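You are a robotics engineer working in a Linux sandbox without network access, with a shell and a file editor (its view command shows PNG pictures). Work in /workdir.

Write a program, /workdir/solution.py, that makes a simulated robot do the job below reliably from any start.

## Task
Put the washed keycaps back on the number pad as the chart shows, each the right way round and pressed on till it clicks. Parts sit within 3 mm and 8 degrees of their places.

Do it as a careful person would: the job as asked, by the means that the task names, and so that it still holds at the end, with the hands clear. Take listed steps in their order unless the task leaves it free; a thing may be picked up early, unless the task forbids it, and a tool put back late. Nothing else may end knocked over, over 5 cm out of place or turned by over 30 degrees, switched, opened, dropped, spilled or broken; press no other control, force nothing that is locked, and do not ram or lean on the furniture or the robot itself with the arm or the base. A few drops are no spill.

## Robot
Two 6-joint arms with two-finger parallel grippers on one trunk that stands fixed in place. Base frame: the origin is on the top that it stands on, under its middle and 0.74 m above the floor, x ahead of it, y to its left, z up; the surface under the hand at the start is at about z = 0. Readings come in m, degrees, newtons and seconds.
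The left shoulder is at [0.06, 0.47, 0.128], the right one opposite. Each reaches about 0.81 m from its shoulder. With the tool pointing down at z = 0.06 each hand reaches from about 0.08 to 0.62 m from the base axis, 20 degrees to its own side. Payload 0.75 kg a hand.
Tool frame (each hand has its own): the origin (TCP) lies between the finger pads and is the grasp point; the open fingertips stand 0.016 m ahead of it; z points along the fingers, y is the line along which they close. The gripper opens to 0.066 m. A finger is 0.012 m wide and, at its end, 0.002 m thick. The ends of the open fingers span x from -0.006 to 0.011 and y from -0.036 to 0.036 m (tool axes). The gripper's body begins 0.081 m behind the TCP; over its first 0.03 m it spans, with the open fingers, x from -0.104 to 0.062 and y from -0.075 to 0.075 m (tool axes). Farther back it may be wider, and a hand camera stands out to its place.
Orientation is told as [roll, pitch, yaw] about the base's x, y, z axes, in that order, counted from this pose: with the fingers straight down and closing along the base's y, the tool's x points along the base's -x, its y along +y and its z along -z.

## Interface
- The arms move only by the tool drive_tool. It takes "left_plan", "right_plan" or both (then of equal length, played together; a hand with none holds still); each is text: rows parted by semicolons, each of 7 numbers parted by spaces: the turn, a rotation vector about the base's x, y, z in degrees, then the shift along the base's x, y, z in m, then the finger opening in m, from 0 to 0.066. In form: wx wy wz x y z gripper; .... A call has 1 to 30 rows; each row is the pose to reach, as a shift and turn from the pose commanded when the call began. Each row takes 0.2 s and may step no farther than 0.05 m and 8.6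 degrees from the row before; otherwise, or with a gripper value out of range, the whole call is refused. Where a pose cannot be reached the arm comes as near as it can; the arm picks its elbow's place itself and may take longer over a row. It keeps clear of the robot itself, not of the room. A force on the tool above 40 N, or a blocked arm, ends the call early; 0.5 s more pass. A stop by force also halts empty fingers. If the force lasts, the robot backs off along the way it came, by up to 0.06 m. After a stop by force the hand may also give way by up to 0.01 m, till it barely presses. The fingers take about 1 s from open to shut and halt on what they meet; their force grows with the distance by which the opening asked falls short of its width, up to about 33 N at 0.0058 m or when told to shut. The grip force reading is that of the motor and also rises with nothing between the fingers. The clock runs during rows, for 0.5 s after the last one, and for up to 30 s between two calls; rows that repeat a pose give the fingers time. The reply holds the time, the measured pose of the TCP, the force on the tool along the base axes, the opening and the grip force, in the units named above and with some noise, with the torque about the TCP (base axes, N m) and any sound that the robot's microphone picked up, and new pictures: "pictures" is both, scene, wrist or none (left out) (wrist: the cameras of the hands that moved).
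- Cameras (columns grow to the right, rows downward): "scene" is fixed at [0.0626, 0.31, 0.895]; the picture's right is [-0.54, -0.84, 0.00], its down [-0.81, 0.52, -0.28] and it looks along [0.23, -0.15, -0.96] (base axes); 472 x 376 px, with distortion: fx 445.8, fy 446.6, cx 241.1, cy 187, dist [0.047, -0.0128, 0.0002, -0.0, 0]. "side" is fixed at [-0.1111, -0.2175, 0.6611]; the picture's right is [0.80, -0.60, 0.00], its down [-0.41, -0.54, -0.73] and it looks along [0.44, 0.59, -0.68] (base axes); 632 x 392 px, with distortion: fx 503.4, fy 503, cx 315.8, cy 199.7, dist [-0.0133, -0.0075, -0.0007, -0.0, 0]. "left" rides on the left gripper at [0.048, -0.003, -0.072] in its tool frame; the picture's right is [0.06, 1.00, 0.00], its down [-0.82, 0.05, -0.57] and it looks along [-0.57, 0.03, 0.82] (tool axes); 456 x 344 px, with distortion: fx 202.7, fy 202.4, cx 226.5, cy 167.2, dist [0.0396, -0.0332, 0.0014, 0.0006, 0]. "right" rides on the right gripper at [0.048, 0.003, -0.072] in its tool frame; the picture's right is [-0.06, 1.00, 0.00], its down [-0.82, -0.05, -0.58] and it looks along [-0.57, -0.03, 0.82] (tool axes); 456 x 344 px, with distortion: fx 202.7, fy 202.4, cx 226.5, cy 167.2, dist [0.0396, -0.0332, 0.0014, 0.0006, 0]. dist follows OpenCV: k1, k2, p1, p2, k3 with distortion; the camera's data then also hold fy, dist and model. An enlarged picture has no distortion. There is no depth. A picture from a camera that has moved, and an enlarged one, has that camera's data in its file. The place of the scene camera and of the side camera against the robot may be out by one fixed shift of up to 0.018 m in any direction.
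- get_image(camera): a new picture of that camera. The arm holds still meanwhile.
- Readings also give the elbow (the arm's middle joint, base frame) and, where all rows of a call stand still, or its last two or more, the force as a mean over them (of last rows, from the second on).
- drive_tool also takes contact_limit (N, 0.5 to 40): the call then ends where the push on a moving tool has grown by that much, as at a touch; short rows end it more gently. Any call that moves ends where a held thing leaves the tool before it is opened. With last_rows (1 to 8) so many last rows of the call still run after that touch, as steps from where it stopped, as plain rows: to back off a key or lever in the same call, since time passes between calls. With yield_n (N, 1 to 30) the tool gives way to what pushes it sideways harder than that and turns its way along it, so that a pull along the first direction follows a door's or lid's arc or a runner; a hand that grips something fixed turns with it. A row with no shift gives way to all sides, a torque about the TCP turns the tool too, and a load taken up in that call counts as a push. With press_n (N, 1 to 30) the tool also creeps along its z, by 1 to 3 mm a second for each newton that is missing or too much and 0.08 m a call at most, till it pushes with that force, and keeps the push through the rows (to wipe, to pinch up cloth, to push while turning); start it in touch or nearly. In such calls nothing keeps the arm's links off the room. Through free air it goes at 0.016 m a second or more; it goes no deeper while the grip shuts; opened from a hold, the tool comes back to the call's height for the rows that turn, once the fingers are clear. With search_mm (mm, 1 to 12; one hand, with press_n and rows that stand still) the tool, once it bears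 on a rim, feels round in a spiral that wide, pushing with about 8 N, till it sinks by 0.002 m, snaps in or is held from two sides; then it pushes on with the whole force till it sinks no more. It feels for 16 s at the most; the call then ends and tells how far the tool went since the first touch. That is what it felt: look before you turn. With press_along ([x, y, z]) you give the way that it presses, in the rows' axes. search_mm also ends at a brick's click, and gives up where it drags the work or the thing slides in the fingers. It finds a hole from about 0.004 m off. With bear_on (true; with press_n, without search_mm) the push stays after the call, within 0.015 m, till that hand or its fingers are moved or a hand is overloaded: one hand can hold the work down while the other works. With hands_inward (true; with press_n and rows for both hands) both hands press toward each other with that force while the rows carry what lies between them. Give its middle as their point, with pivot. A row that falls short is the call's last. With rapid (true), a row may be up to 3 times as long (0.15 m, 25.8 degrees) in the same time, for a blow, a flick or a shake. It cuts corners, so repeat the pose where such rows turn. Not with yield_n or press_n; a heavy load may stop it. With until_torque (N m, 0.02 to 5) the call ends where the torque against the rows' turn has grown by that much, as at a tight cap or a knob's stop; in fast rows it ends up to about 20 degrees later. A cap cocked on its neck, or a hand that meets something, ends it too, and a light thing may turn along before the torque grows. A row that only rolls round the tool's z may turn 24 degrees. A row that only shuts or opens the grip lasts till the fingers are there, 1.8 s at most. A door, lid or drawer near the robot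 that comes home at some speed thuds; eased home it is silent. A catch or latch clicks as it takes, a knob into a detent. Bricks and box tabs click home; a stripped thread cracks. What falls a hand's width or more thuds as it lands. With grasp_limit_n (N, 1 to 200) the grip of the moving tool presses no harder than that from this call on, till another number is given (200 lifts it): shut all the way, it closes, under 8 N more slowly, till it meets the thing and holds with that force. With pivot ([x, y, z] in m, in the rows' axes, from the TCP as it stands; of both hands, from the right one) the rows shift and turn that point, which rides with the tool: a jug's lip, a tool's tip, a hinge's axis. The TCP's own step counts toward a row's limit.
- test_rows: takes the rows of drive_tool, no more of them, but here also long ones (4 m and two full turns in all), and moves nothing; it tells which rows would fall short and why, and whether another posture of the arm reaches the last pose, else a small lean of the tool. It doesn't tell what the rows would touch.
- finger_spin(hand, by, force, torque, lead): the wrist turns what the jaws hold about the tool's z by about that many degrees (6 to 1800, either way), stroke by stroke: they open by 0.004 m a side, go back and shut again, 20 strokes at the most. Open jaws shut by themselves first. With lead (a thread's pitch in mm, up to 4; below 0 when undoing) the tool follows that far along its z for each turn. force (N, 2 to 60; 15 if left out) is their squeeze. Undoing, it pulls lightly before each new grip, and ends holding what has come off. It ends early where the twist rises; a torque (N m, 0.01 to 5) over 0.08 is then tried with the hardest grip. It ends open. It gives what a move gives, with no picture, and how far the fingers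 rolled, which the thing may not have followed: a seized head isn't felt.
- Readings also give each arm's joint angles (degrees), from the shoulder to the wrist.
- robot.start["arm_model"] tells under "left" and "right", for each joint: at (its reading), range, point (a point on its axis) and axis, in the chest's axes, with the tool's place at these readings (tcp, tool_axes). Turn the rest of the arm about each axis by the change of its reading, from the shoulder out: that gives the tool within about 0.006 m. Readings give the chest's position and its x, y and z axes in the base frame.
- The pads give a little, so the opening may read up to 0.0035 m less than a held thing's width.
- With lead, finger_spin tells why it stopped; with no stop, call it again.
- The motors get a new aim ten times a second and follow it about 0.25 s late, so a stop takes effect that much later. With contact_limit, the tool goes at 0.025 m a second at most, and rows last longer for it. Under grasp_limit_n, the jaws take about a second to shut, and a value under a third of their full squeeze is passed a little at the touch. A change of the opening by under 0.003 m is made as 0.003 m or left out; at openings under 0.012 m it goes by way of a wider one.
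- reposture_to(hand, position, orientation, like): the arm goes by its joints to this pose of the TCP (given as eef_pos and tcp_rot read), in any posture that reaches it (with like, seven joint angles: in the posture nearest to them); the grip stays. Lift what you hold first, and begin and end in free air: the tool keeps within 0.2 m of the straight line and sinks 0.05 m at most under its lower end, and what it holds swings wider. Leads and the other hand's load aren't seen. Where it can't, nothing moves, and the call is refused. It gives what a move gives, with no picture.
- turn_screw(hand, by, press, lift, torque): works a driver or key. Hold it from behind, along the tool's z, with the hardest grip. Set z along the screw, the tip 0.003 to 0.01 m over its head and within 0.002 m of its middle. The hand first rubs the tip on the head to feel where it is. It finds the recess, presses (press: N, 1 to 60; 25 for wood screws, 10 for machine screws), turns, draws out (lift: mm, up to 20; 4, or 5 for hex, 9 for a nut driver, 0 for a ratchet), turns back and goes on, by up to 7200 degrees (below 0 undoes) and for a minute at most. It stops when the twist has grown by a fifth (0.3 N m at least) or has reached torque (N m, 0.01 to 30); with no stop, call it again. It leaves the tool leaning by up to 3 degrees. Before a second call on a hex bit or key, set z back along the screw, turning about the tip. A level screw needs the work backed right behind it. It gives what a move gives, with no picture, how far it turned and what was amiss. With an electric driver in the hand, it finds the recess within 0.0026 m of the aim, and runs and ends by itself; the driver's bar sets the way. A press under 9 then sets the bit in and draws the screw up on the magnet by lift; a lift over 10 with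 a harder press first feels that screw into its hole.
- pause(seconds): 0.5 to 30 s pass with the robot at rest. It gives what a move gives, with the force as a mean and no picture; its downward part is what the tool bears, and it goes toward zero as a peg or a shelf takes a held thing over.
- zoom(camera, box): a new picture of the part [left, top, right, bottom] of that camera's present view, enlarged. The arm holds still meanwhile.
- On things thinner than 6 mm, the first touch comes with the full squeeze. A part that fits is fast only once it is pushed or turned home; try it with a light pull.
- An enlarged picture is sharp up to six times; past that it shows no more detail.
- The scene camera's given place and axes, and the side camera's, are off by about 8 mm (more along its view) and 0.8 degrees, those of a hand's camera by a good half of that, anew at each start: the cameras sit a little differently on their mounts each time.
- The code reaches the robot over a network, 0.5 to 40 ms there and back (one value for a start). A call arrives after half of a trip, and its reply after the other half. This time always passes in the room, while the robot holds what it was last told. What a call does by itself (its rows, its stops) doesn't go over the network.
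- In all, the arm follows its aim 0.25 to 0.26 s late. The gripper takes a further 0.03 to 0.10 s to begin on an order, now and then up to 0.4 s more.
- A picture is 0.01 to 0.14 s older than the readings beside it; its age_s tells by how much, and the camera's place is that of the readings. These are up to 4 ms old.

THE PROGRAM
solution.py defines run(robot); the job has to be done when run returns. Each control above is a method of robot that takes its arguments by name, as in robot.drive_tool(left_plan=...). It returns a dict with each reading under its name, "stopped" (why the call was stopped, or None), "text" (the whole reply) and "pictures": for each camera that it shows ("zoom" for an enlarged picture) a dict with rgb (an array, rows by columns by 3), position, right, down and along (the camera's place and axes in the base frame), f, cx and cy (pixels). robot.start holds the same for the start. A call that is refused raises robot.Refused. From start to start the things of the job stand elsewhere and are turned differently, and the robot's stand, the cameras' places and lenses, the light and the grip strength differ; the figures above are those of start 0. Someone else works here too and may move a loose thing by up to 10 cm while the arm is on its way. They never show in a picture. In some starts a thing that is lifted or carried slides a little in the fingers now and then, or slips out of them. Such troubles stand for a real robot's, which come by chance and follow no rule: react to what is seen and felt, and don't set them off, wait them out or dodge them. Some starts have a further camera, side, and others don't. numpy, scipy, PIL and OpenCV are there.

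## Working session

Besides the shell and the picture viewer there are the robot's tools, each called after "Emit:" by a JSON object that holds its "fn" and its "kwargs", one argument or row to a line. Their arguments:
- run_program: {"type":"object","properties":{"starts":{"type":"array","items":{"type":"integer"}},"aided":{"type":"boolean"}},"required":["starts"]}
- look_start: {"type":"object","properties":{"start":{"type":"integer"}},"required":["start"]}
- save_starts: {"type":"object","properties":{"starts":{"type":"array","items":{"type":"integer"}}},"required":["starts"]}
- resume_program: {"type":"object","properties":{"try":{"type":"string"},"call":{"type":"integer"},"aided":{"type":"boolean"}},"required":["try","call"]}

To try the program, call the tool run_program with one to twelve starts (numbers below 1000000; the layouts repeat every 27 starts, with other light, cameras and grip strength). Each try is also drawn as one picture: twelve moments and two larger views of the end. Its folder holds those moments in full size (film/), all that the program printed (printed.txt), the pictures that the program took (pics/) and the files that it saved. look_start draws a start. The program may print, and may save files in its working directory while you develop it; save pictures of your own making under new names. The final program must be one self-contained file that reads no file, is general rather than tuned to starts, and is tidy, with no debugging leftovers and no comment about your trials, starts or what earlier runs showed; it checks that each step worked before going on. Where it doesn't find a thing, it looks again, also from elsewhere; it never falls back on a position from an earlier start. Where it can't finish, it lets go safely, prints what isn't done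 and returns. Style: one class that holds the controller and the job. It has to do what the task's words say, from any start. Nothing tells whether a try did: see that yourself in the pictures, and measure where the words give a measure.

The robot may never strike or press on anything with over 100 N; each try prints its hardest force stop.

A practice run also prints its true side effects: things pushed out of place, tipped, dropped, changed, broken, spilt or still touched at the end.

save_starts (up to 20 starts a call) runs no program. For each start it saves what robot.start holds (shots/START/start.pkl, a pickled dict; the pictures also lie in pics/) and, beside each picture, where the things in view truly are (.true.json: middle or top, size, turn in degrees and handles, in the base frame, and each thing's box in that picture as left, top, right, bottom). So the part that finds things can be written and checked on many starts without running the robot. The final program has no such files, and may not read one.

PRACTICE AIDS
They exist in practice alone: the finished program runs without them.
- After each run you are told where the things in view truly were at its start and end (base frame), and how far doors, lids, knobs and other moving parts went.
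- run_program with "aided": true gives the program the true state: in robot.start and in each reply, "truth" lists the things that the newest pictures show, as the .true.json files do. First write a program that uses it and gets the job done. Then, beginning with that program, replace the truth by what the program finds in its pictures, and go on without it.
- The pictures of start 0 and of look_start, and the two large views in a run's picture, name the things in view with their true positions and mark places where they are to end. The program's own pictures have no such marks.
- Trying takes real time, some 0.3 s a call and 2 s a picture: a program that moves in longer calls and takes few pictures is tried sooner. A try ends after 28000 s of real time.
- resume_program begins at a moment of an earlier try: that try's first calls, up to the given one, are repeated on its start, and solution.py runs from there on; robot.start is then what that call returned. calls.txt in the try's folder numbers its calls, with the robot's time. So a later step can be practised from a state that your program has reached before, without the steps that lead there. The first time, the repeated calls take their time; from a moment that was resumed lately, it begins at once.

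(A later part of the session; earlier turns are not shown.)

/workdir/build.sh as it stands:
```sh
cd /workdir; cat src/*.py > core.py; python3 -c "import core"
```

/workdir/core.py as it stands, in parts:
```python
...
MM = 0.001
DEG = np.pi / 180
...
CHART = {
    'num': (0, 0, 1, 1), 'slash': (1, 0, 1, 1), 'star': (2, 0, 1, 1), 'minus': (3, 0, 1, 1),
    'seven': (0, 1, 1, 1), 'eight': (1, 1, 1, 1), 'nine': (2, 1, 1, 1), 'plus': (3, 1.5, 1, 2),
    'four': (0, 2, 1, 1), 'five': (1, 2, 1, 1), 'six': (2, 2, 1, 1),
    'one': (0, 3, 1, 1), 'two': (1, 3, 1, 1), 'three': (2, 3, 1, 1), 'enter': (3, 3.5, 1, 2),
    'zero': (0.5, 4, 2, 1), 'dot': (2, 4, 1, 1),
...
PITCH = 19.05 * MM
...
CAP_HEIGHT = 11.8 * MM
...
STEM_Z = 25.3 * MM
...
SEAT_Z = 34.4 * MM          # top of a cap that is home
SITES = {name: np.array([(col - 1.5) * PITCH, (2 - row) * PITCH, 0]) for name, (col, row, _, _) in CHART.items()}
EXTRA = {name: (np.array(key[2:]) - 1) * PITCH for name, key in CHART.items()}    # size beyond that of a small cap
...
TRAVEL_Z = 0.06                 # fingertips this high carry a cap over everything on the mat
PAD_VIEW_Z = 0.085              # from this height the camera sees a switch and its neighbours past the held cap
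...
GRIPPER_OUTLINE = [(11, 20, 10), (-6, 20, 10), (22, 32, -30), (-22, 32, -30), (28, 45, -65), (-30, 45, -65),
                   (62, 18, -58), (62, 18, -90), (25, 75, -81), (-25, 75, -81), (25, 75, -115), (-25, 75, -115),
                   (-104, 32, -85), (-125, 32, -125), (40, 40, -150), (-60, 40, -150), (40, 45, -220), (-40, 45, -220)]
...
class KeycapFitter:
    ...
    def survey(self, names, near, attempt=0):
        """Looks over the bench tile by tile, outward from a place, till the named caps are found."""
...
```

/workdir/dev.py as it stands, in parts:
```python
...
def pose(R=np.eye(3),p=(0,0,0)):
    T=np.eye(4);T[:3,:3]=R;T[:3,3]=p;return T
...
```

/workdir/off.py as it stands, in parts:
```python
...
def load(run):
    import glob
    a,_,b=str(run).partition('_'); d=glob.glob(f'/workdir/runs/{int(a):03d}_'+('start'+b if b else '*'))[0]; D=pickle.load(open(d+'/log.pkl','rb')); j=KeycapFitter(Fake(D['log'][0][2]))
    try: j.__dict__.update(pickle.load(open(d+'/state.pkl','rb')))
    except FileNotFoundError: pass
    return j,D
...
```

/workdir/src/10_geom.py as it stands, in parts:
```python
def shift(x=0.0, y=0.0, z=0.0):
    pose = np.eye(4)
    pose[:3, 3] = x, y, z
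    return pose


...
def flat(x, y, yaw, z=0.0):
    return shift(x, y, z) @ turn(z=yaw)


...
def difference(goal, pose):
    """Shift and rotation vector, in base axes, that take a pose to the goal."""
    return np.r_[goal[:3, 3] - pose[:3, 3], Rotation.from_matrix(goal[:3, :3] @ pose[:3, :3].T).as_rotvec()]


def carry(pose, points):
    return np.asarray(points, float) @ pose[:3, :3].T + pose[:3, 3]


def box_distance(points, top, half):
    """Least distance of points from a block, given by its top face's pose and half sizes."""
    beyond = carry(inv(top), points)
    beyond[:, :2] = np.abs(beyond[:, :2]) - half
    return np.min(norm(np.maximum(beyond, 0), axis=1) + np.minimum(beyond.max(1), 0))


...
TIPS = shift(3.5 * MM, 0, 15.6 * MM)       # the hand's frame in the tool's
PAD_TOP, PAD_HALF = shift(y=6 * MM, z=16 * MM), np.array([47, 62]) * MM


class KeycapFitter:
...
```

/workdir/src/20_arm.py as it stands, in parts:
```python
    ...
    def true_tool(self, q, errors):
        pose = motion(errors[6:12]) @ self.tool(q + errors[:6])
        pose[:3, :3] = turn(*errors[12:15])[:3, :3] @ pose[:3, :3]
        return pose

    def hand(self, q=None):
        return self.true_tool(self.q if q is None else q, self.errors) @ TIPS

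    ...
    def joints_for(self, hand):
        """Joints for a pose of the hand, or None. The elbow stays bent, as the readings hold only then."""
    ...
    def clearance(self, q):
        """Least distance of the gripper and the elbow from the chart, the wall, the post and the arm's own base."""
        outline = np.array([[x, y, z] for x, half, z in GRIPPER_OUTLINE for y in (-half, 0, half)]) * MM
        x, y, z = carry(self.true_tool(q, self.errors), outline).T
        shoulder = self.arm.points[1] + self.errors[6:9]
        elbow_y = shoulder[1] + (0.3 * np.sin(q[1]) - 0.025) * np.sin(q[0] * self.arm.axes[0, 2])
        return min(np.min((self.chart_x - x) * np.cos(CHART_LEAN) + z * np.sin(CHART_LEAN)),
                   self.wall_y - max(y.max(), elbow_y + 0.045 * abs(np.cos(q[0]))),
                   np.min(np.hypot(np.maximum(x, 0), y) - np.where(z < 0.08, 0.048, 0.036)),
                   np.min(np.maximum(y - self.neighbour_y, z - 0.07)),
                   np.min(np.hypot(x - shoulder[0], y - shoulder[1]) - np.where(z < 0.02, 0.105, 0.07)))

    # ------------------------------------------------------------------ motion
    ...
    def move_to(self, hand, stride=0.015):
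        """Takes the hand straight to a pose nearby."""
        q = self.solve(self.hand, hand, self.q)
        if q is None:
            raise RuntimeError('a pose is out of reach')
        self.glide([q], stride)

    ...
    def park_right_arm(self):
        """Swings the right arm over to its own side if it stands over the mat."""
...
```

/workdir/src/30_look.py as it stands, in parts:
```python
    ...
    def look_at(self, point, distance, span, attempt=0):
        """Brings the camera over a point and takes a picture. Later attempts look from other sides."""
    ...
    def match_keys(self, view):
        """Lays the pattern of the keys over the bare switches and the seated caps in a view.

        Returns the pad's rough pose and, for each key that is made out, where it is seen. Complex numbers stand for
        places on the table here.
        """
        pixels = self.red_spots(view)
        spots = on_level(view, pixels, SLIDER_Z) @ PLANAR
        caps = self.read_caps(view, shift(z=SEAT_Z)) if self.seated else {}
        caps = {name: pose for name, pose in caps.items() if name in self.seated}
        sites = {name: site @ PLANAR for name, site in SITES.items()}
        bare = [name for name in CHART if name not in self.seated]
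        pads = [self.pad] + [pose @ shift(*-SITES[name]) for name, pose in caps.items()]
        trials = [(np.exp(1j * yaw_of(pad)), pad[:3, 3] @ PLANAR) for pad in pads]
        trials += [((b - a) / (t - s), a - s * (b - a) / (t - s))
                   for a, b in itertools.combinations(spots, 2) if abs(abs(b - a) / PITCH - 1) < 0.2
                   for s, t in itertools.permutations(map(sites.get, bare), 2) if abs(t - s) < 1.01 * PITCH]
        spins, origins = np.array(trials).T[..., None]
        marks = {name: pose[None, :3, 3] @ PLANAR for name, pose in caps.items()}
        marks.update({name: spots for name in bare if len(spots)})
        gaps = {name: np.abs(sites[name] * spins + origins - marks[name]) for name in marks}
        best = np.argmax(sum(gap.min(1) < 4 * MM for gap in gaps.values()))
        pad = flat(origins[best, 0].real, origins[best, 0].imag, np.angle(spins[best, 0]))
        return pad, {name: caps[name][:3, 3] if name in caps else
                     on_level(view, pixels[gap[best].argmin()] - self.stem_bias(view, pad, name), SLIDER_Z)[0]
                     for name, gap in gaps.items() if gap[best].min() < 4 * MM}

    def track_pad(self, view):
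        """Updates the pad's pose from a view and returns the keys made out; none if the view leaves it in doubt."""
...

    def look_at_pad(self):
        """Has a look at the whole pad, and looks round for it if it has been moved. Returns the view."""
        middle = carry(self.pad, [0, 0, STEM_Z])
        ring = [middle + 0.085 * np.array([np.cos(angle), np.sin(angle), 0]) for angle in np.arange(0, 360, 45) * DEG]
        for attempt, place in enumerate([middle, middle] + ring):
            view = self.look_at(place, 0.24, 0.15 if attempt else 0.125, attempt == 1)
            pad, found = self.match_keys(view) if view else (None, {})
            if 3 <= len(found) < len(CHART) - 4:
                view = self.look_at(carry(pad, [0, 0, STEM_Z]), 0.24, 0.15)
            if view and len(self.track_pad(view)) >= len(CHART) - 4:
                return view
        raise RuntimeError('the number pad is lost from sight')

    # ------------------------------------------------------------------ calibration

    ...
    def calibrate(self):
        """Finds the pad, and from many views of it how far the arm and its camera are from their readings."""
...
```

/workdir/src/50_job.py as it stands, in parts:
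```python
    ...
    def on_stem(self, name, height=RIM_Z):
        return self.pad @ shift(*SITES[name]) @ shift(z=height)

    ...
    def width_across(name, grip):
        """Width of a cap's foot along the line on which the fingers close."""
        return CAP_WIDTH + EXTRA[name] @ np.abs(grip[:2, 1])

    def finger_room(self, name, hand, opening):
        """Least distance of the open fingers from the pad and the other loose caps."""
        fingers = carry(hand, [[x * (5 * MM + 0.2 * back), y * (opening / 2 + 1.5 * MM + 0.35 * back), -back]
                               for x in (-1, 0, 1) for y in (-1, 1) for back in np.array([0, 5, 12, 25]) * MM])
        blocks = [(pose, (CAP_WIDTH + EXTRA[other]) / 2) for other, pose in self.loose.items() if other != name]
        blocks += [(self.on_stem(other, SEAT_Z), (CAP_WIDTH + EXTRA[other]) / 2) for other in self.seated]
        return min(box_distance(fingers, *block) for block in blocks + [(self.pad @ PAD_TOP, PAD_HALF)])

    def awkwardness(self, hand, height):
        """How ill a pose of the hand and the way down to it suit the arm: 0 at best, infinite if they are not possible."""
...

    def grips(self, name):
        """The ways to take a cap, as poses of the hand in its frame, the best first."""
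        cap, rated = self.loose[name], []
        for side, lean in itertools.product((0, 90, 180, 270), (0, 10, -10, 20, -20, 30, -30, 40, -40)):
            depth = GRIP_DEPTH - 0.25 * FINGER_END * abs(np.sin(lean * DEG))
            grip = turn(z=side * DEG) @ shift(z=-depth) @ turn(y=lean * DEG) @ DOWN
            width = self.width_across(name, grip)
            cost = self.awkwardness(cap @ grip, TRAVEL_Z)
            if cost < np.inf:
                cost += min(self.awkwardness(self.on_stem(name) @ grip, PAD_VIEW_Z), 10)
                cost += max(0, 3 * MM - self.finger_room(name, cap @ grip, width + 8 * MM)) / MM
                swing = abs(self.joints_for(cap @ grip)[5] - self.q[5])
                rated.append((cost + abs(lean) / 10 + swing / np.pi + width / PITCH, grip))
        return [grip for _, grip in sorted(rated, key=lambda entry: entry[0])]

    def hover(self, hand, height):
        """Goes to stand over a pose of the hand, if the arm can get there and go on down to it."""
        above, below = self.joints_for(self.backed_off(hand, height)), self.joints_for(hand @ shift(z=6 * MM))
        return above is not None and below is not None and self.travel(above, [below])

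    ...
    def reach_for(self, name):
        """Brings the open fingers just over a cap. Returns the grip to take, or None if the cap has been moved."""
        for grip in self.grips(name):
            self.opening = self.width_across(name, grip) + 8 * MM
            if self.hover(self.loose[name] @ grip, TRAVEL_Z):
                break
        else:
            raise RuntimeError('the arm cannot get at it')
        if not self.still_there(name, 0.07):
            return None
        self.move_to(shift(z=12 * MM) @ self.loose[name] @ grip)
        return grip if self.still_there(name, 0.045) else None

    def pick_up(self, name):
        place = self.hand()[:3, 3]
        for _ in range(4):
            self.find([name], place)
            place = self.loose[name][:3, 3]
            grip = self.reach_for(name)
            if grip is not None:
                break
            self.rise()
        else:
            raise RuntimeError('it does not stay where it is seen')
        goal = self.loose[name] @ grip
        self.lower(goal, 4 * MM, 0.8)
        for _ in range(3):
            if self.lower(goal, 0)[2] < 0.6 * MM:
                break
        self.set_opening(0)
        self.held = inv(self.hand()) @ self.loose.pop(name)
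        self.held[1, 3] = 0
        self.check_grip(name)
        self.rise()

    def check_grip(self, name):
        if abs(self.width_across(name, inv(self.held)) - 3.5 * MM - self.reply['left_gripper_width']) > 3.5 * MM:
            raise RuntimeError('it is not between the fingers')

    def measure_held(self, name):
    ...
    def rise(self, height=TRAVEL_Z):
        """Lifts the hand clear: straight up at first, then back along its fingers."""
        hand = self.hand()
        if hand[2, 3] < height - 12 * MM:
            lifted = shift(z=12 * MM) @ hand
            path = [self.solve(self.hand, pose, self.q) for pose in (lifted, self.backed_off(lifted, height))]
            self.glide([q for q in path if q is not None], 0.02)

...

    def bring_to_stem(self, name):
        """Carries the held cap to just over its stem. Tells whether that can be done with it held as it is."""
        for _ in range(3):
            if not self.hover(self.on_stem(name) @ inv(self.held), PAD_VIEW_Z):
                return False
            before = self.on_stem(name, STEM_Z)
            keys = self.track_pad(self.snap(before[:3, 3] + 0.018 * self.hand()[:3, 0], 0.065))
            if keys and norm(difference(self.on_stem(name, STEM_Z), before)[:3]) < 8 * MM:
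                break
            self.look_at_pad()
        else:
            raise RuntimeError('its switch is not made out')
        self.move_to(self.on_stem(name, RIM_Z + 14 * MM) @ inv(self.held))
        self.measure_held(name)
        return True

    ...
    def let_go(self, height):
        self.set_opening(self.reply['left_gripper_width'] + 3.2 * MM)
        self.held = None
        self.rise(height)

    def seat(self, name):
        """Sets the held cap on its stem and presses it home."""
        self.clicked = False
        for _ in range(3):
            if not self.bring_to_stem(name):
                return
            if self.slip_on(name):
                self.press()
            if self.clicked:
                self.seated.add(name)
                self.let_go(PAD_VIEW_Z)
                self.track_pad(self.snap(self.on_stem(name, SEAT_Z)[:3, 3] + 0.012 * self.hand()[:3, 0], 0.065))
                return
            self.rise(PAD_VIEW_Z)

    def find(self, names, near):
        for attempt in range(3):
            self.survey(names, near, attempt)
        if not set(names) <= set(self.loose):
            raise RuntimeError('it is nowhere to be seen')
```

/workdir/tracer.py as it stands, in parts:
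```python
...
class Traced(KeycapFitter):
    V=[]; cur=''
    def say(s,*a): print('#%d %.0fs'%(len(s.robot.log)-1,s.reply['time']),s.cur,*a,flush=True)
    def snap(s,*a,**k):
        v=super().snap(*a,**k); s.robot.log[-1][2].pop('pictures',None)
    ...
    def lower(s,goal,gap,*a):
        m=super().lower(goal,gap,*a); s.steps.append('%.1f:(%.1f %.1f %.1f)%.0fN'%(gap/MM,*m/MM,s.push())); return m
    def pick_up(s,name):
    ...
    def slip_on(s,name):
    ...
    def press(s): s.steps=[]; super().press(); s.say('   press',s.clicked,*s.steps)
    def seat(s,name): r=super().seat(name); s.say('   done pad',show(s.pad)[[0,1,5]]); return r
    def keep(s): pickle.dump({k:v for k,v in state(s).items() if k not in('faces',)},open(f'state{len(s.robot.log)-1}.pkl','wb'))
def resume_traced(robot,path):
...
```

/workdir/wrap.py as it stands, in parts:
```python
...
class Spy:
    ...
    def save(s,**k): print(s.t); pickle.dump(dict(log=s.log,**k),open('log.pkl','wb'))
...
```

View /workdir/runs/019_start1/film.png

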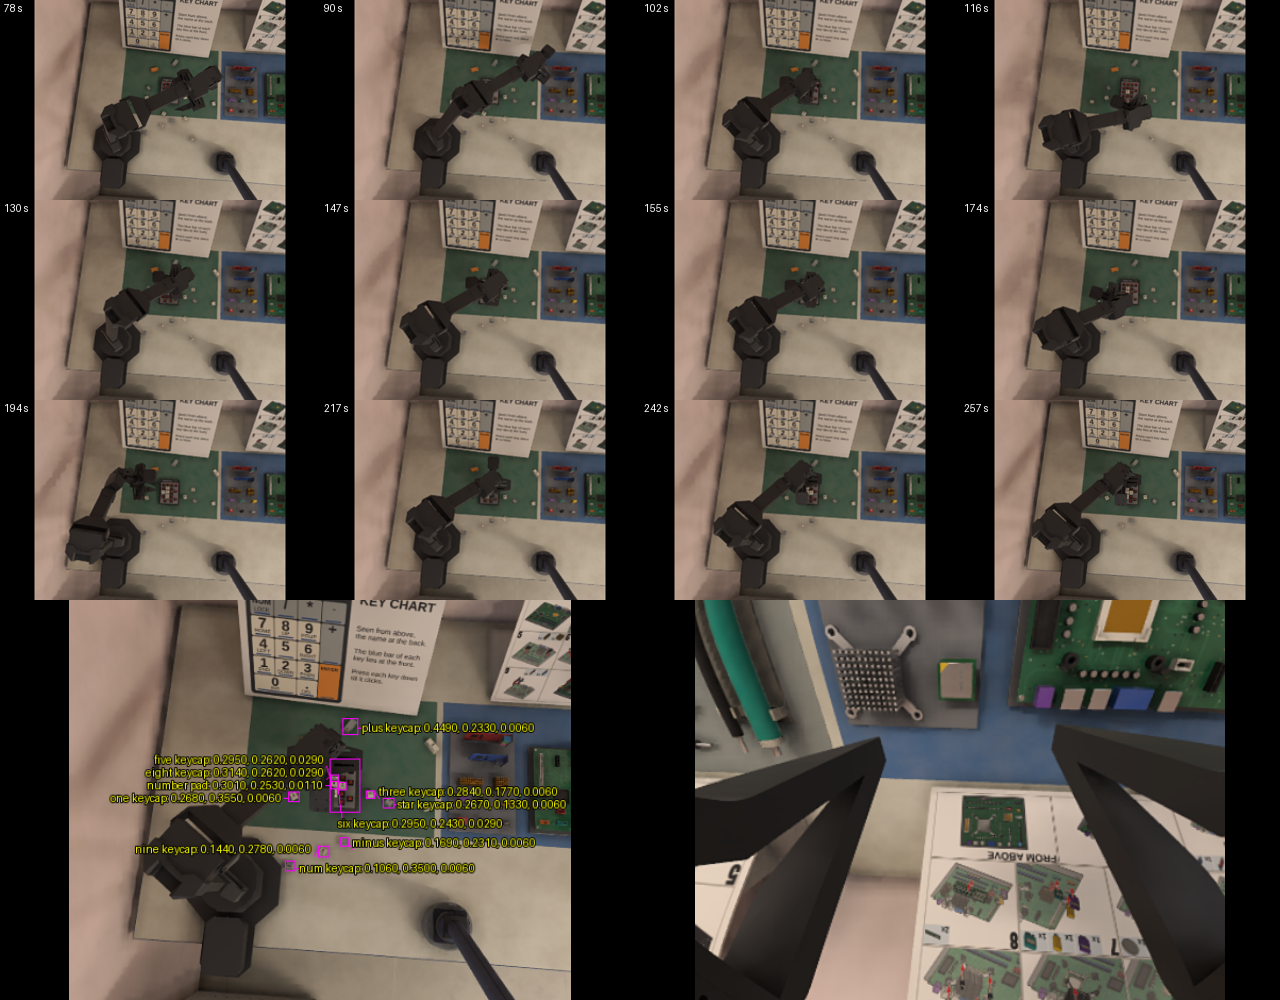

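View /workdir/pics/v.png

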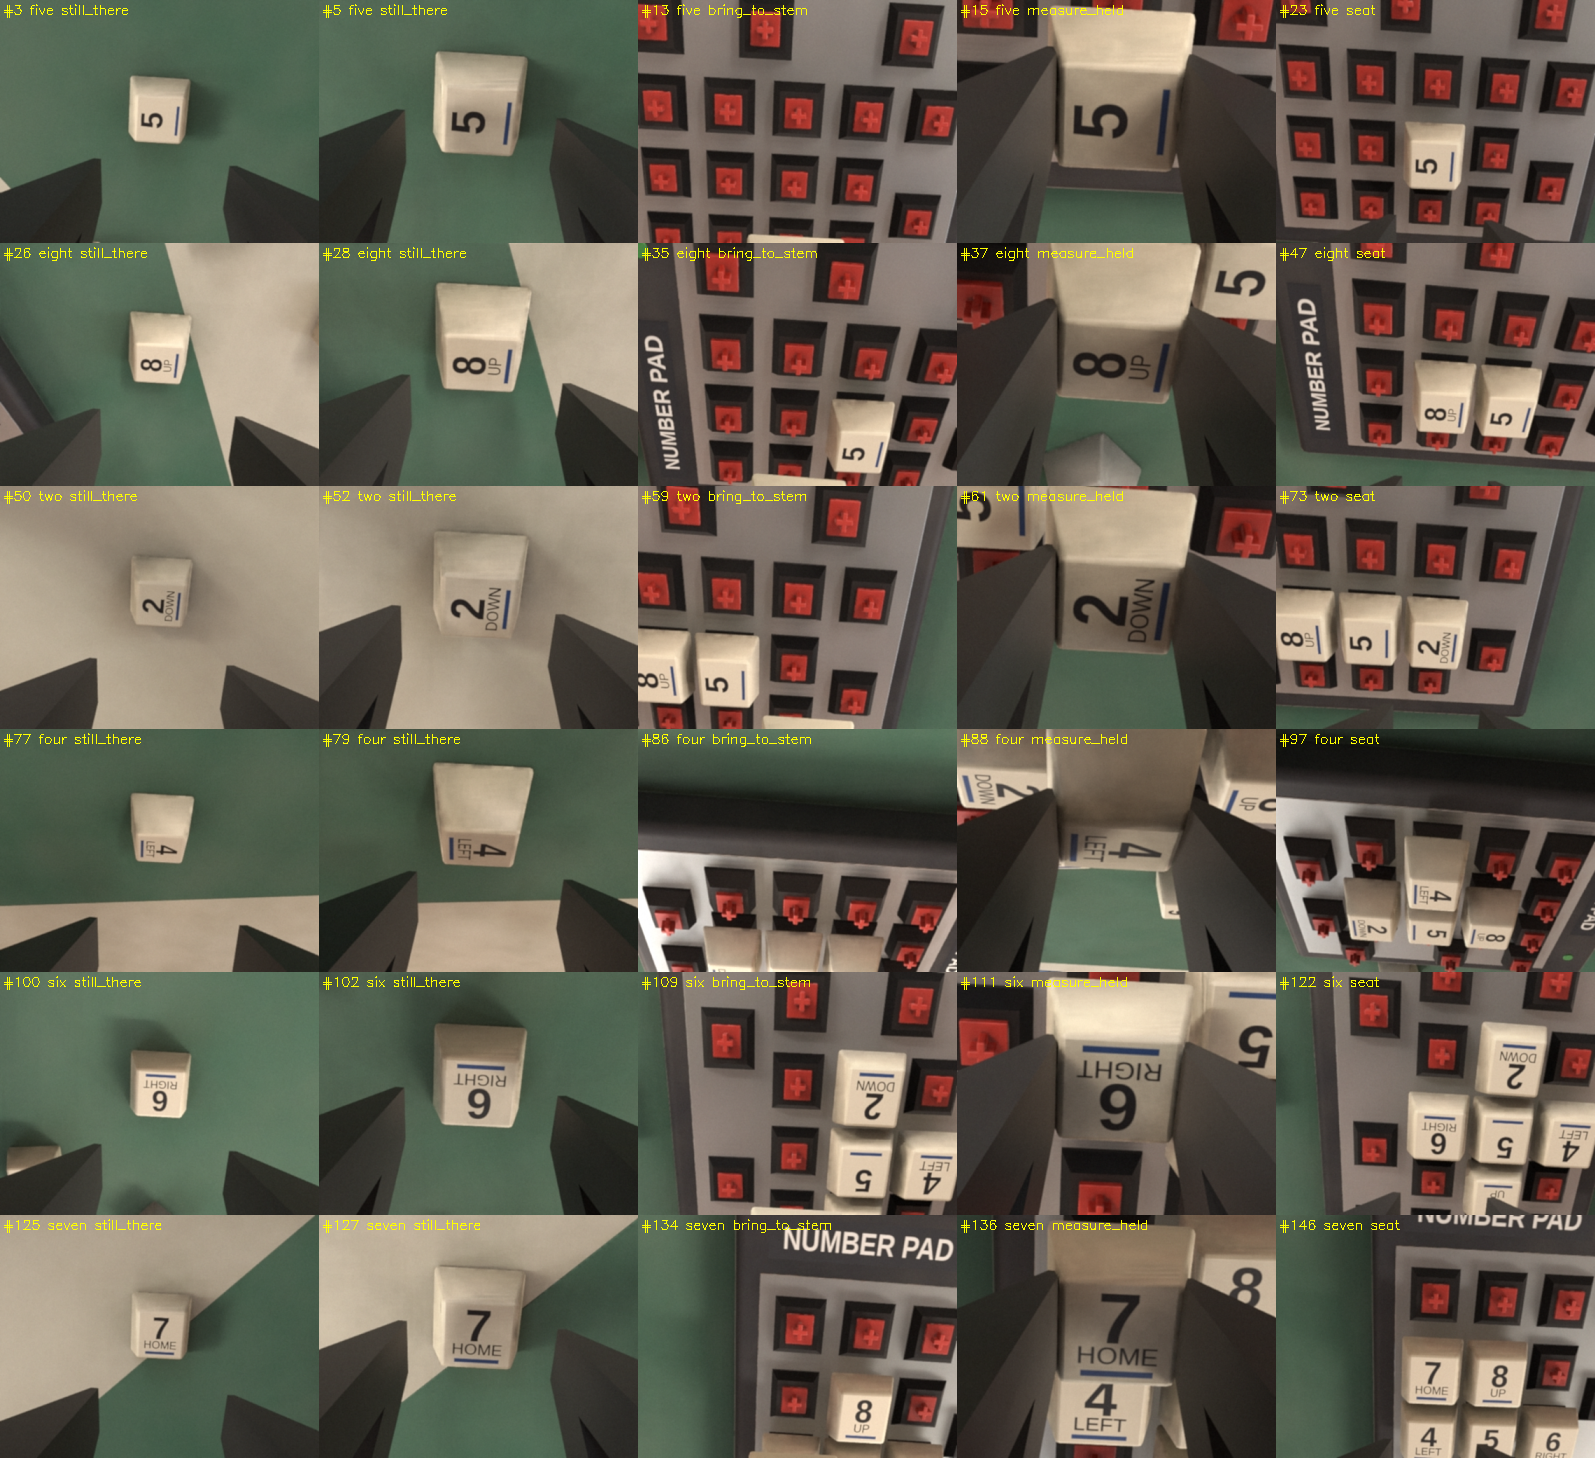

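```bash
cd /workdir && python3 - <<'E'
import pickle
D=pickle.load(open('runs/019_start1/log.pkl','rb'))
print({k:v for k,v in D['log'][19][2].items() if k not in('truth','pictures')})
print([t for t in D['log'][23][2].get('truth',[])][:3])
E
python3 - <<'E'
p='/workdir/src/20_arm.py'; s=open(p).read()
s=s.replace('''        """Least distance of the gripper and the elbow from the chart, the wall, the post and the arm's own base."""
        outline = np.array([[x, y, z] for x, half, z in GRIPPER_OUTLINE for y in (-half, 0, half)]) * MM
        x, y, z = carry(self.true_tool(q, self.errors), outline).T
''','''        """Least distance of the gripper and the elbow from the furniture, and of the gripper's body from the work."""
        outline = np.array([[x, y, z] for x, half, z in GRIPPER_OUTLINE for y in (-half, 0, half)]) * MM
        points = carry(self.true_tool(q, self.errors), outline)
        (x, y, z), body = points.T, points[outline[:, 2] < 0]
''')
s=s.replace('''np.where(z < 0.02, 0.105, 0.07)))
''','''np.where(z < 0.02, 0.105, 0.07)),
                   body[:, 2].min() - CAP_HEIGHT, box_distance(body, self.pad @ shift(z=SEAT_Z), KEYS_HALF))
''')
open(p,'w').write(s)
p='/workdir/src/10_geom.py'; s=open(p).read()
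s=s.replace('''np.array([47, 62]) * MM
''','''np.array([47, 62]) * MM
KEYS_HALF = np.array([2, 2.5]) * PITCH
''')
open(p,'w').write(s)

p='/workdir/src/30_look.py'; s=open(p).read()
s=s.replace('''        pad = flat(origins[best, 0].real, origins[best, 0].imag, np.angle(spins[best, 0]))
''','''        pad = flat(origins[best, 0].real, origins[best, 0].imag, np.angle(spins[best, 0]))
        askew = [name for name, pose in caps.items() if abs(difference(pose, pad)[5]) > 8 * DEG]
''')
s=s.replace("if gap[best].min() < 4 * MM}","if gap[best].min() < 4 * MM and name not in askew}")
a=s.index("    def look_at_pad"); b=s.index("    # ------------------------------------------------------------------ calibration")
s=s[:a]+'''    def look_at_pad(self, side=0):
        """Has a look at the whole pad, and looks round for it if it has been moved. Returns the keys made out."""
        middle = carry(self.pad, [0, 0, STEM_Z])
        ring = [middle + 0.085 * np.array([np.cos(angle), np.sin(angle), 0]) for angle in np.arange(0, 360, 45) * DEG]
        for attempt, place in enumerate([middle, middle] + ring):
            view = self.look_at(place, 0.24, 0.15 if attempt else 0.125, attempt == 1 if attempt else side)
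            pad, found = self.match_keys(view) if view else (None, {})
            if 3 <= len(found) < len(CHART) - 4:
                view = self.look_at(carry(pad, [0, 0, STEM_Z]), 0.24, 0.15)
            found = self.track_pad(view) if view else {}
            if len(found) >= len(CHART) - 6:
                return found
        raise RuntimeError('the number pad is lost from sight')

'''+s[b:]
open(p,'w').write(s)

p='/workdir/src/50_job.py'; s=open(p).read()
s=s.replace('''    def grips(self, name):
        """The ways to take a cap, as poses of the hand in its frame, the best first."""''','''    def grips(self, name):
        """The ways to take a cap, the best first: what speaks against each, and the hand's pose in the cap's frame."""''')
s=s.replace('''                swing = abs(self.joints_for(cap @ grip)[5] - self.q[5])
                rated.append((cost + abs(lean) / 10 + swing / np.pi + width / PITCH, grip))
        return [grip for _, grip in sorted(rated, key=lambda entry: entry[0])]''','''                cost += 0.7 * (self.finger_room(name, self.on_stem(name, SEAT_Z) @ grip, width) < 2 * MM)
                swing = abs(self.joints_for(cap @ grip)[5] - self.q[5])
                rated.append((cost + abs(lean - 3) / 10 + swing / 5 + width / PITCH, grip))
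        return sorted(rated, key=lambda entry: entry[0])''')
s=s.replace("        for grip in self.grips(name):","        for _, grip in self.grips(name):")
s=s.replace('''        self.check_grip(name)
        self.rise()

    def check_grip(self, name):
        if abs(self.width_across(name, inv(self.held)) - 3.5 * MM - self.reply['left_gripper_width']) > 3.5 * MM:
            raise RuntimeError('it is not between the fingers')
''','''        if not self.gripped(name):
            self.let_go(TRAVEL_Z)
            raise RuntimeError('the fingers did not close on it')
        self.rise()

    def gripped(self, name):
        """Whether the fingers stand as far apart as the cap holds them."""
        return abs(self.width_across(name, inv(self.held)) - 3.5 * MM - self.reply['left_gripper_width']) < 3.5 * MM

    def check_grip(self, name):
        if not self.gripped(name):
            raise RuntimeError('it slipped in the fingers')
''')
s=s.replace('''        for _ in range(3):
            if not self.hover(self.on_stem(name) @ inv(self.held), PAD_VIEW_Z):
                return False
            before = self.on_stem(name, STEM_Z)
            keys = self.track_pad(self.snap(before[:3, 3] + 0.018 * self.hand()[:3, 0], 0.065))
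            if keys and norm(difference(self.on_stem(name, STEM_Z), before)[:3]) < 8 * MM:
                break''','''        for _ in range(3):
            self.check_grip(name)
            before = self.on_stem(name)
            if not self.hover(before @ inv(self.held), PAD_VIEW_Z):
                return False
            self.check_grip(name)
            if self.keys_round(name) and norm(difference(self.on_stem(name), before)[:3]) < 8 * MM:
                break''')
s=s.replace('''    def bring_to_stem(self, name):''','''    def keys_round(self, name):
        """Tracks the pad by the keys that the camera sees from over a key, and returns them."""
        return self.track_pad(self.snap(carry(self.pad, SITES[name] * 0.7 + [0, 0, SEAT_Z]), 0.075))

    def bring_to_stem(self, name):''')
a=s.index("    def seat(self, name):")
s=s[:a]+'''    def seat(self, name):
        """Sets the held cap on its stem, presses it home and sees that it stays there."""
        self.clicked = False
        for _ in range(3):
            if not self.bring_to_stem(name):
                raise RuntimeError('it cannot be set on as it is held')
            if self.slip_on(name):
                self.press()
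            if self.clicked:
                break
            self.rise(PAD_VIEW_Z)
        else:
            raise RuntimeError('it does not click on')
        self.seated.add(name)
        self.let_go(PAD_VIEW_Z)
        if name not in self.keys_round(name):
            self.inspect()

    def inspect(self):
        """Looks the pad over, from several sides if need be. A cap that is not seen in its place counts as missing."""
        unseen = set(self.seated)
        for side in (0, 1, 1):
            if unseen:
                unseen -= set(self.look_at_pad(side))
        self.seated -= unseen

    def find(self, names, near):
        for attempt in range(3):
            self.survey(names, near, attempt)
        if not set(names) <= set(self.loose):
            raise RuntimeError('it is nowhere to be seen')

    # ------------------------------------------------------------------ the job

    def free_places(self):
        """Places on the table where the hand works with ease, those with the most room first."""
        def room(place):
            gaps = [norm(place - pose[:3, 3]) - EXTRA[name].max() / 2 for name, pose in self.loose.items()]
            return min(gaps + [box_distance([place], self.pad @ PAD_TOP, PAD_HALF), self.chart_x - 0.06 - place[0],
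                               place[1] - self.neighbour_y - 0.04])

        places = [self.arm.points[1] * [1, 1, 0] + reach * np.array([np.cos(angle), -np.sin(angle), 0])
                  for reach in np.arange(0.3, 0.43, 0.02) for angle in np.arange(15, 80, 4) * DEG]
        return sorted(places, key=room, reverse=True)

    def put_down(self, name):
        """Stands the held cap on a free place, from where it can be taken anew."""
        for place in self.free_places()[:12]:
            poses = [flat(*place[:2], yaw * DEG, CAP_HEIGHT) for yaw in range(0, 360, 30)]
            cap = min(poses, key=lambda pose: self.awkwardness(pose @ inv(self.held), TRAVEL_Z))
            goal = cap @ inv(self.held)
            if self.awkwardness(goal, TRAVEL_Z) < np.inf and self.hover(goal, TRAVEL_Z):
                self.move_to(shift(z=12 * MM) @ goal)
                self.lower(goal, 4 * MM)
                self.lower(goal, 0.5 * MM)
                self.let_go(TRAVEL_Z)
                self.loose[name] = cap
                return
        raise RuntimeError('there is no place to put a cap down')

    def free_hand(self, name):
        """Gets the hand empty and clear after a step has gone wrong."""
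        if self.held is not None and self.clicked:
            self.seated.add(name)
            self.let_go(PAD_VIEW_Z)
        self.rise(PAD_VIEW_Z)
        if self.held is not None and self.reply['left_gripper_width'] > 3 * MM:
            self.put_down(name)
        self.held = None

    def fit(self, name):
        self.clicked = False
        try:
            self.pick_up(name)
            self.seat(name)
        except (RuntimeError, self.robot.Refused) as trouble:
            print(f'Cap "{name}" needs another try: {trouble}')
            self.free_hand(name)

    def run(self):
        try:
            self.park_right_arm()
            self.calibrate()
            self.survey(CHART, self.pad[:3, 3])
            for _ in range(4):
                for name in CHART:
                    if name not in self.seated:
                        self.fit(name)
                self.inspect()
                if len(self.seated) == len(CHART):
                    break
        except (RuntimeError, self.robot.Refused) as trouble:
            print(f'The work cannot go on: {trouble}')
        missing = [name for name in CHART if name not in self.seated]
        print('Not on the pad: ' + ', '.join(missing) if missing else 'All caps are on the pad.')
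'''
open(p,'w').write(s)
E
sh build.sh; cat > solution.py <<'E'
import sys; sys.path.insert(0,'/workdir')
from tracer import *
def run(robot):
    r=Spy(robot); j=Traced(r)
    try: j.run()
    finally: r.save(V=j.V); print('\n'*3000)
E
```

```text
{'stopped': None, 'text': "time: 101.5\nleft_eef_pos: [0.2953, 0.2541, 0.0451]\nleft_tcp_rot: [-2.4, 3.0, 94.5]\nleft_ft_force: [3.9, -2.6, 12.6]\nleft_ft_torque: [-0.05, 0.0, -0.02]\nleft_gripper_width: 0.0145\nleft_grip_force: 33.4\nleft_joint angles: [42.4, 1.5, 0.0, 125.8, 0.4, 48.8, 136.6]\nleft_elbow: [0.11, 0.425, 0.426]\nright_eef_pos: [0.3952, -0.4689, 0.2033]\nright_tcp_rot: [0.2, 0.8, -0.1]\nright_ft_force: [-0.1, 0.3, -0.2]\nright_ft_torque: [-0.03, 0.0, 0.02]\nright_gripper_width: 0.066\nright_grip_force: 0.1\nright_joint angles: [0.1, -3.8, 0.0, 99.3, 0.2, 85.4, 0.1]\nright_elbow: [0.099, -0.4698, 0.431]\nleft joints allow a turn about the tool's z of: [310.0, -40.0]\nchest position: [0.0001, 0.0, 0.1279]\nchest axes: [[1.0, 0.0, 0.0001], [0.0, 1.0, 0.0001], [-0.0001, -0.0001, 1.0]]\nheard: snap", 'time': 101.5, 'left_eef_pos': [0.2953, 0.2541, 0.0451], 'left_tcp_rot': [-2.4, 3.0, 94.5], 'left_ft_force': [3.9, -2.6, 12.6], 'left_ft_torque': [-0.05, 0.0, -0.02], 'left_gripper_width': 0.0145, 'left_grip_force': 33.4, 'left_joint angles': [42.4, 1.5, 0.0, 125.8, 0.4, 48.8, 136.6], 'left_elbow': [0.11, 0.425, 0.426], 'right_eef_pos': [0.3952, -0.4689, 0.2033], 'right_tcp_rot': [0.2, 0.8, -0.1], 'right_ft_force': [-0.1, 0.3, -0.2], 'right_ft_torque': [-0.03, 0.0, 0.02], 'right_gripper_width': 0.066, 'right_grip_force': 0.1, 'right_joint angles': [0.1, -3.8, 0.0, 99.3, 0.2, 85.4, 0.1], 'right_elbow': [0.099, -0.4698, 0.431], "left joints allow a turn about the tool's z of": [310.0, -40.0], 'chest position': [0.0001, 0.0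, 0.1279], 'chest axes': [[1.0, 0.0, 0.0001], [0.0, 1.0, 0.0001], [-0.0001, -0.0001, 1.0]], 'heard': 'snap'}
[{'name': 'number pad', 'centre': [0.305, 0.25, 0.011], 'size': [0.094, 0.124, 0.021], 'yaw': -90.0, 'tilt': 0, 'foot_top_z': [0.0, 0.021]}, {'name': 'num keycap', 'centre': [0.106, 0.35, 0.006], 'size': [0.018, 0.018, 0.012], 'yaw': 83.0, 'tilt': 0, 'foot_top_z': [0.0, 0.012]}, {'name': 'slash keycap', 'centre': [0.316, 0.352, 0.006], 'size': [0.018, 0.018, 0.012], 'yaw': -143.0, 'tilt': 0, 'foot_top_z': [0.0, 0.012]}]
```

```bash
cd /workdir && python3 - <<'E'
p='tracer.py'; s=open(p).read()
s=s.replace("s.cur,*a,flush=True)","s.cur,*a,file=open('trace.txt','a'))")
s=s.replace("    def keep(s)","    def free_hand(s,name): s.say('TROUBLE',traceback.format_exc(limit=-2).replace('\\n',' | ')[-400:]); super().free_hand(name)\n    def keep(s)")
open(p,'w').write(s)
E
cat > solution.py <<'E'
import sys; sys.path.insert(0,'/workdir')
from tracer import *
def run(robot):
    r=Spy(robot); j=Traced(r)
    try: j.run()
    finally: r.save(V=j.V)
E
cp solution.py full.py
```

```text
(no output)
```

Emit:
{"fn": "run_program", "kwargs": {
  "starts": [0,2,3,1],
  "aided": true
}}

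```text
start 0: the program ran to its end; ended at 774 s after 698 calls; force stops 0; side effects: none; picture: runs/020_start0/film.png
truly, at the start (base frame, m): number pad middle [0.255, 0.25, 0.011], turned -90.0 degrees; num keycap middle [0.054, 0.346, 0.006], turned -109.0 degrees; slash keycap middle [0.283, 0.365, 0.006], turned -130.0 degrees; star keycap middle [0.295, 0.056, 0.006], turned -88.0 degrees; minus keycap middle [0.27, 0.099, 0.006], turned -78.0 degrees; seven keycap middle [0.085, 0.151, 0.006], turned 110.0 degrees; eight keycap middle [0.339, 0.341, 0.006], turned 26.0 degrees; nine keycap middle [0.164, 0.329, 0.006], turned 144.0 degrees; plus keycap middle [0.432, 0.26, 0.006], turned -125.0 degrees; four keycap middle [0.206, 0.446, 0.006], turned 122.0 degrees; five keycap middle [0.348, 0.122, 0.006], turned -157.0 degrees; six keycap middle [0.308, 0.14, 0.006], turned -107.0 degrees; one keycap middle [0.409, 0.322, 0.006], turned -74.0 degrees; two keycap middle [0.18, 0.04, 0.006], turned 77.0 degrees; three keycap middle [0.189, 0.131, 0.006], turned 36.0 degrees; enter keycap middle [0.291, 0.444, 0.006], turned 100.0 degrees
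truly, at the end (base frame, m): number pad middle [0.248, 0.258, 0.011], turned -90.0 degrees; num keycap middle [0.281, 0.287, 0.029], turned -90.0 degrees; slash keycap middle [0.281, 0.268, 0.029], turned -89.0 degrees; star keycap middle [0.281, 0.249, 0.029], turned -90.0 degrees; minus keycap middle [0.126, 0.136, 0.006], turned 0.0 degrees; seven keycap middle [0.262, 0.287, 0.029], turned -89.0 degrees; eight keycap middle [0.262, 0.268, 0.029], turned -90.0 degrees; nine keycap middle [0.261, 0.249, 0.029], turned -90.0 degrees; plus keycap middle [0.252, 0.23, 0.029], turned -90.0 degrees; four keycap middle [0.243, 0.287, 0.029], turned -91.0 degrees; five keycap middle [0.242, 0.268, 0.029], turned -90.0 degrees; six keycap middle [0.242, 0.249, 0.029], turned -90.0 degrees; one keycap middle [0.223, 0.287, 0.029], turned -90.0 degrees; two keycap middle [0.223, 0.268, 0.029], turned -90.0 degrees; three keycap middle [0.223, 0.249, 0.029], turned -90.0 degrees; enter keycap middle [0.214, 0.23, 0.029], turned -90.0 degrees
Cap "num" needs another try: the arm cannot get at it
Cap "minus" needs another try: it is not seen in the fingers
   #187 181.4 stopped in row 3 (left hand): the held thing left the tool; the commanded pose is now the measured one {'stopped in row 3 (left hand)': 'the held thing left the tool; the commanded pose is now the measured one'}
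Cap "seven" needs another try: stopped in row 3 (left hand): the held thing left the tool; the commanded pose is now the measured one
Cap "enter" needs another try: it cannot be set on as it is held
Cap "minus" needs another try: it is not seen in the fingers
Cap "minus" needs another try: it does not stay where it is seen
Cap "minus" needs another try: it does not stay where it is seen
Not on the pad: minus
{'drive_tool': [395, 852.9472472667694], 'test_rows': [127, 57.845497608184814], 'zoom': [176, 148.8981864452362]}

start 2: the program ran to its end; ended at 1843 s after 2117 calls; force stops 0; side effects: none; picture: runs/020_start2/film.png
truly, at the start (base frame, m): number pad middle [0.255, 0.15, 0.011], turned -90.0 degrees; num keycap middle [0.108, 0.276, 0.006], turned -138.0 degrees; slash keycap middle [0.37, 0.194, 0.006], turned -54.0 degrees; star keycap middle [0.428, -0.057, 0.006], turned -133.0 degrees; minus keycap middle [0.105, 0.146, 0.006], turned -69.0 degrees; seven keycap middle [0.187, 0.028, 0.006], turned -109.0 degrees; eight keycap middle [0.14, 0.205, 0.006], turned -101.0 degrees; nine keycap middle [0.134, 0.352, 0.006], turned 90.0 degrees; plus keycap middle [0.435, 0.158, 0.006], turned 121.0 degrees; four keycap middle [0.19, 0.342, 0.006], turned -29.0 degrees; five keycap middle [0.362, 0.018, 0.006], turned -56.0 degrees; six keycap middle [0.297, 0.054, 0.006], turned -108.0 degrees; one keycap middle [0.3, 0.275, 0.006], turned 17.0 degrees; two keycap middle [0.186, -0.061, 0.006], turned 108.0 degrees; three keycap middle [0.227, 0.033, 0.006], turned -23.0 degrees; enter keycap middle [0.384, 0.328, 0.006], turned -16.0 degrees
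truly, at the end (base frame, m): number pad middle [0.25, 0.158, 0.011], turned -90.0 degrees; num keycap middle [0.282, 0.187, 0.029], turned -89.0 degrees; slash keycap middle [0.283, 0.168, 0.029], turned -91.0 degrees; star keycap middle [0.283, 0.149, 0.029], turned -90.0 degrees; minus keycap middle [0.283, 0.13, 0.029], turned -90.0 degrees; seven keycap middle [0.263, 0.187, 0.029], turned -90.0 degrees; eight keycap middle [0.263, 0.168, 0.029], turned -90.0 degrees; nine keycap middle [0.263, 0.149, 0.03], turned -91.0 degrees; plus keycap middle [0.254, 0.129, 0.029], turned -90.0 degrees; four keycap middle [0.244, 0.186, 0.029], turned -89.0 degrees; five keycap middle [0.244, 0.167, 0.029], turned -90.0 degrees; six keycap middle [0.245, 0.148, 0.029], turned -89.0 degrees; one keycap middle [0.225, 0.186, 0.029], turned -90.0 degrees; two keycap middle [0.225, 0.167, 0.029], turned -89.0 degrees; three keycap middle [0.194, 0.05, 0.008], turned 110.0 degrees; enter keycap middle [0.216, 0.129, 0.029], turned -90.0 degrees
Cap "star" needs another try: it does not click on
Cap "minus" needs another try: it is not seen in the fingers
Cap "nine" needs another try: it cannot be set on as it is held
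   #493 580.7 stopped in row 6 (left hand): the held thing left the tool; the commanded pose is now the measured one {'heard': 'thud', 'stopped in row 6 (left hand)': 'the held thing left the tool; the commanded pose is now the measured one'}
Cap "three" needs another try: stopped in row 6 (left hand): the held thing left the tool; the commanded pose is now the measured one
Cap "nine" needs another try: it cannot be set on as it is held
Cap "three" needs another try: it is nowhere to be seen
Cap "nine" needs another try: it cannot be set on as it is held
Cap "three" needs another try: it is nowhere to be seen
   #1610 1474.9 stopped in row 6 (left hand): the held thing left the tool; the commanded pose is now the measured one {'stopped in row 6 (left hand)': 'the held thing left the tool; the commanded pose is now the measured one'}
Cap "nine" needs another try: stopped in row 6 (left hand): the held thing left the tool; the commanded pose is now the measured one
Cap "three" needs another try: it is nowhere to be seen
Not on the pad: nine, three
{'test_rows': [887, 546.393693447113], 'drive_tool': [667, 1875.4422426223755], 'zoom': [563, 454.33320903778076]}

start 3: the program ran to its end; ended at 809 s after 680 calls; force stops 0; side effects: none; picture: runs/020_start3/film.png
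truly, at the start (base frame, m): number pad middle [0.255, 0.15, 0.011], turned -90.0 degrees; num keycap middle [0.043, 0.323, 0.006], turned 100.0 degrees; slash keycap middle [0.343, 0.253, 0.006], turned -101.0 degrees; star keycap middle [0.281, -0.064, 0.006], turned -110.0 degrees; minus keycap middle [0.174, 0.245, 0.006], turned -59.0 degrees; seven keycap middle [0.074, 0.049, 0.006], turned 8.0 degrees; eight keycap middle [0.193, 0.321, 0.006], turned -102.0 degrees; nine keycap middle [0.102, 0.224, 0.006], turned -152.0 degrees; plus keycap middle [0.358, 0.025, 0.006], turned 117.0 degrees; four keycap middle [0.249, 0.435, 0.006], turned -4.0 degrees; five keycap middle [0.387, 0.079, 0.006], turned 166.0 degrees; six keycap middle [0.183, 0.072, 0.006], turned -32.0 degrees; one keycap middle [0.395, 0.172, 0.006], turned 121.0 degrees; two keycap middle [0.153, 0.024, 0.006], turned 177.0 degrees; three keycap middle [0.237, 0.041, 0.006], turned -3.0 degrees; enter keycap middle [0.367, 0.303, 0.006], turned -105.0 degrees
truly, at the end (base frame, m): number pad middle [0.252, 0.155, 0.011], turned -89.0 degrees; num keycap middle [0.284, 0.184, 0.029], turned -90.0 degrees; slash keycap middle [0.284, 0.165, 0.029], turned -89.0 degrees; star keycap middle [0.284, 0.146, 0.029], turned -88.0 degrees; minus keycap middle [0.285, 0.127, 0.029], turned -89.0 degrees; seven keycap middle [0.265, 0.184, 0.029], turned -89.0 degrees; eight keycap middle [0.265, 0.165, 0.029], turned -89.0 degrees; nine keycap middle [0.265, 0.146, 0.029], turned -90.0 degrees; plus keycap middle [0.256, 0.126, 0.029], turned -90.0 degrees; four keycap middle [0.246, 0.183, 0.029], turned -89.0 degrees; five keycap middle [0.246, 0.164, 0.029], turned -89.0 degrees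; six keycap middle [0.246, 0.145, 0.029], turned -89.0 degrees; one keycap middle [0.227, 0.183, 0.029], turned -89.0 degrees; two keycap middle [0.227, 0.164, 0.029], turned -89.0 degrees; three keycap middle [0.227, 0.145, 0.029], turned -89.0 degrees; enter keycap middle [0.218, 0.126, 0.029], turned -88.0 degrees
Cap "minus" needs another try: it is not seen in the fingers
Cap "seven" needs another try: it cannot be set on as it is held
Cap "zero" needs another try: it is not seen in the fingers
Cap "minus" needs another try: row 1 steps farther than a row can; nothing moved
Cap "seven" needs another try: it cannot be set on as it is held
Cap "minus" needs another try: it is not seen in the fingers
All caps are on the pad.
{'drive_tool': [426, 928.733067035675], 'test_rows': [102, 44.92713117599487], 'zoom': [151, 141.2771394252777]}

start 1: the program ran to its end; ended at 1965 s after 2249 calls; force stops 0; side effects: none; picture: runs/020_start1/film.png
truly, at the start (base frame, m): number pad middle [0.305, 0.25, 0.011], turned -90.0 degrees; num keycap middle [0.106, 0.35, 0.006], turned 83.0 degrees; slash keycap middle [0.316, 0.352, 0.006], turned -143.0 degrees; star keycap middle [0.267, 0.133, 0.006], turned -124.0 degrees; minus keycap middle [0.169, 0.231, 0.006], turned -86.0 degrees; seven keycap middle [0.184, 0.171, 0.006], turned 46.0 degrees; eight keycap middle [0.199, 0.27, 0.006], turned -110.0 degrees; nine keycap middle [0.144, 0.278, 0.006], turned -114.0 degrees; plus keycap middle [0.449, 0.233, 0.006], turned 57.0 degrees; four keycap middle [0.243, 0.422, 0.006], turned 80.0 degrees; five keycap middle [0.369, 0.083, 0.006], turned 143.0 degrees; six keycap middle [0.321, 0.141, 0.006], turned 97.0 degrees; one keycap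 middle [0.268, 0.355, 0.006], turned -62.0 degrees; two keycap middle [0.096, 0.138, 0.006], turned -164.0 degrees; three keycap middle [0.284, 0.177, 0.006], turned 12.0 degrees; enter keycap middle [0.409, 0.33, 0.006], turned -161.0 degrees
truly, at the end (base frame, m): number pad middle [0.296, 0.262, 0.011], turned -91.0 degrees; num keycap middle [0.128, 0.118, 0.006], turned 0.0 degrees; slash keycap middle [0.329, 0.271, 0.029], turned -91.0 degrees; star keycap middle [0.425, 0.212, 0.008], turned 29.0 degrees; minus keycap middle [0.328, 0.233, 0.029], turned -91.0 degrees; seven keycap middle [0.157, 0.188, 0.006], turned 0.0 degrees; eight keycap middle [0.31, 0.271, 0.029], turned -91.0 degrees; nine keycap middle [0.309, 0.252, 0.029], turned -91.0 degrees; plus keycap middle [0.299, 0.233, 0.029], turned -91.0 degrees; four keycap middle [0.291, 0.291, 0.029], turned -92.0 degrees; five keycap middle [0.291, 0.272, 0.029], turned -91.0 degrees; six keycap middle [0.29, 0.253, 0.029], turned -91.0 degrees; one keycap middle [0.272, 0.291, 0.029], turned -91.0 degrees; two keycap middle [0.272, 0.272, 0.029], turned -91.0 degrees; three keycap middle [0.271, 0.253, 0.029], turned -91.0 degrees; enter keycap middle [0.261, 0.234, 0.029], turned -91.0 degrees
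Cap "num" needs another try: it cannot be set on as it is held
   #153 150.2 stopped in row 4 (left hand): the held thing left the tool; the commanded pose is now the measured one {'stopped in row 4 (left hand)': 'the held thing left the tool; the commanded pose is now the measured one'}
Cap "star" needs another try: stopped in row 4 (left hand): the held thing left the tool; the commanded pose is now the measured one
Cap "minus" needs another try: it is not seen in the fingers
Cap "seven" needs another try: it cannot be set on as it is held
Cap "four" needs another try: it cannot be set on as it is held
Cap "six" needs another try: it cannot be set on as it is held
Cap "num" needs another try: it cannot be set on as it is held
Cap "star" needs another try: it is nowhere to be seen
Cap "seven" needs another try: it cannot be set on as it is held
Cap "four" needs another try: it cannot be set on as it is held
Cap "six" needs another try: it cannot be set on as it is held
Cap "num" needs another try: it cannot be set on as it is held
Cap "star" needs another try: it is nowhere to be seen
Cap "seven" needs another try: it cannot be set on as it is held
Cap "four" needs another try: it cannot be set on as it is held
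Cap "six" needs another try: it cannot be set on as it is held
Cap "num" needs another try: it cannot be set on as it is held
Cap "star" needs another try: it is nowhere to be seen
Cap "seven" needs another try: it cannot be set on as it is held
Not on the pad: num, star, seven
{'test_rows': [936, 542.5549585819244], 'drive_tool': [735, 1978.888273715973], 'zoom': [578, 455.55936908721924]}
```

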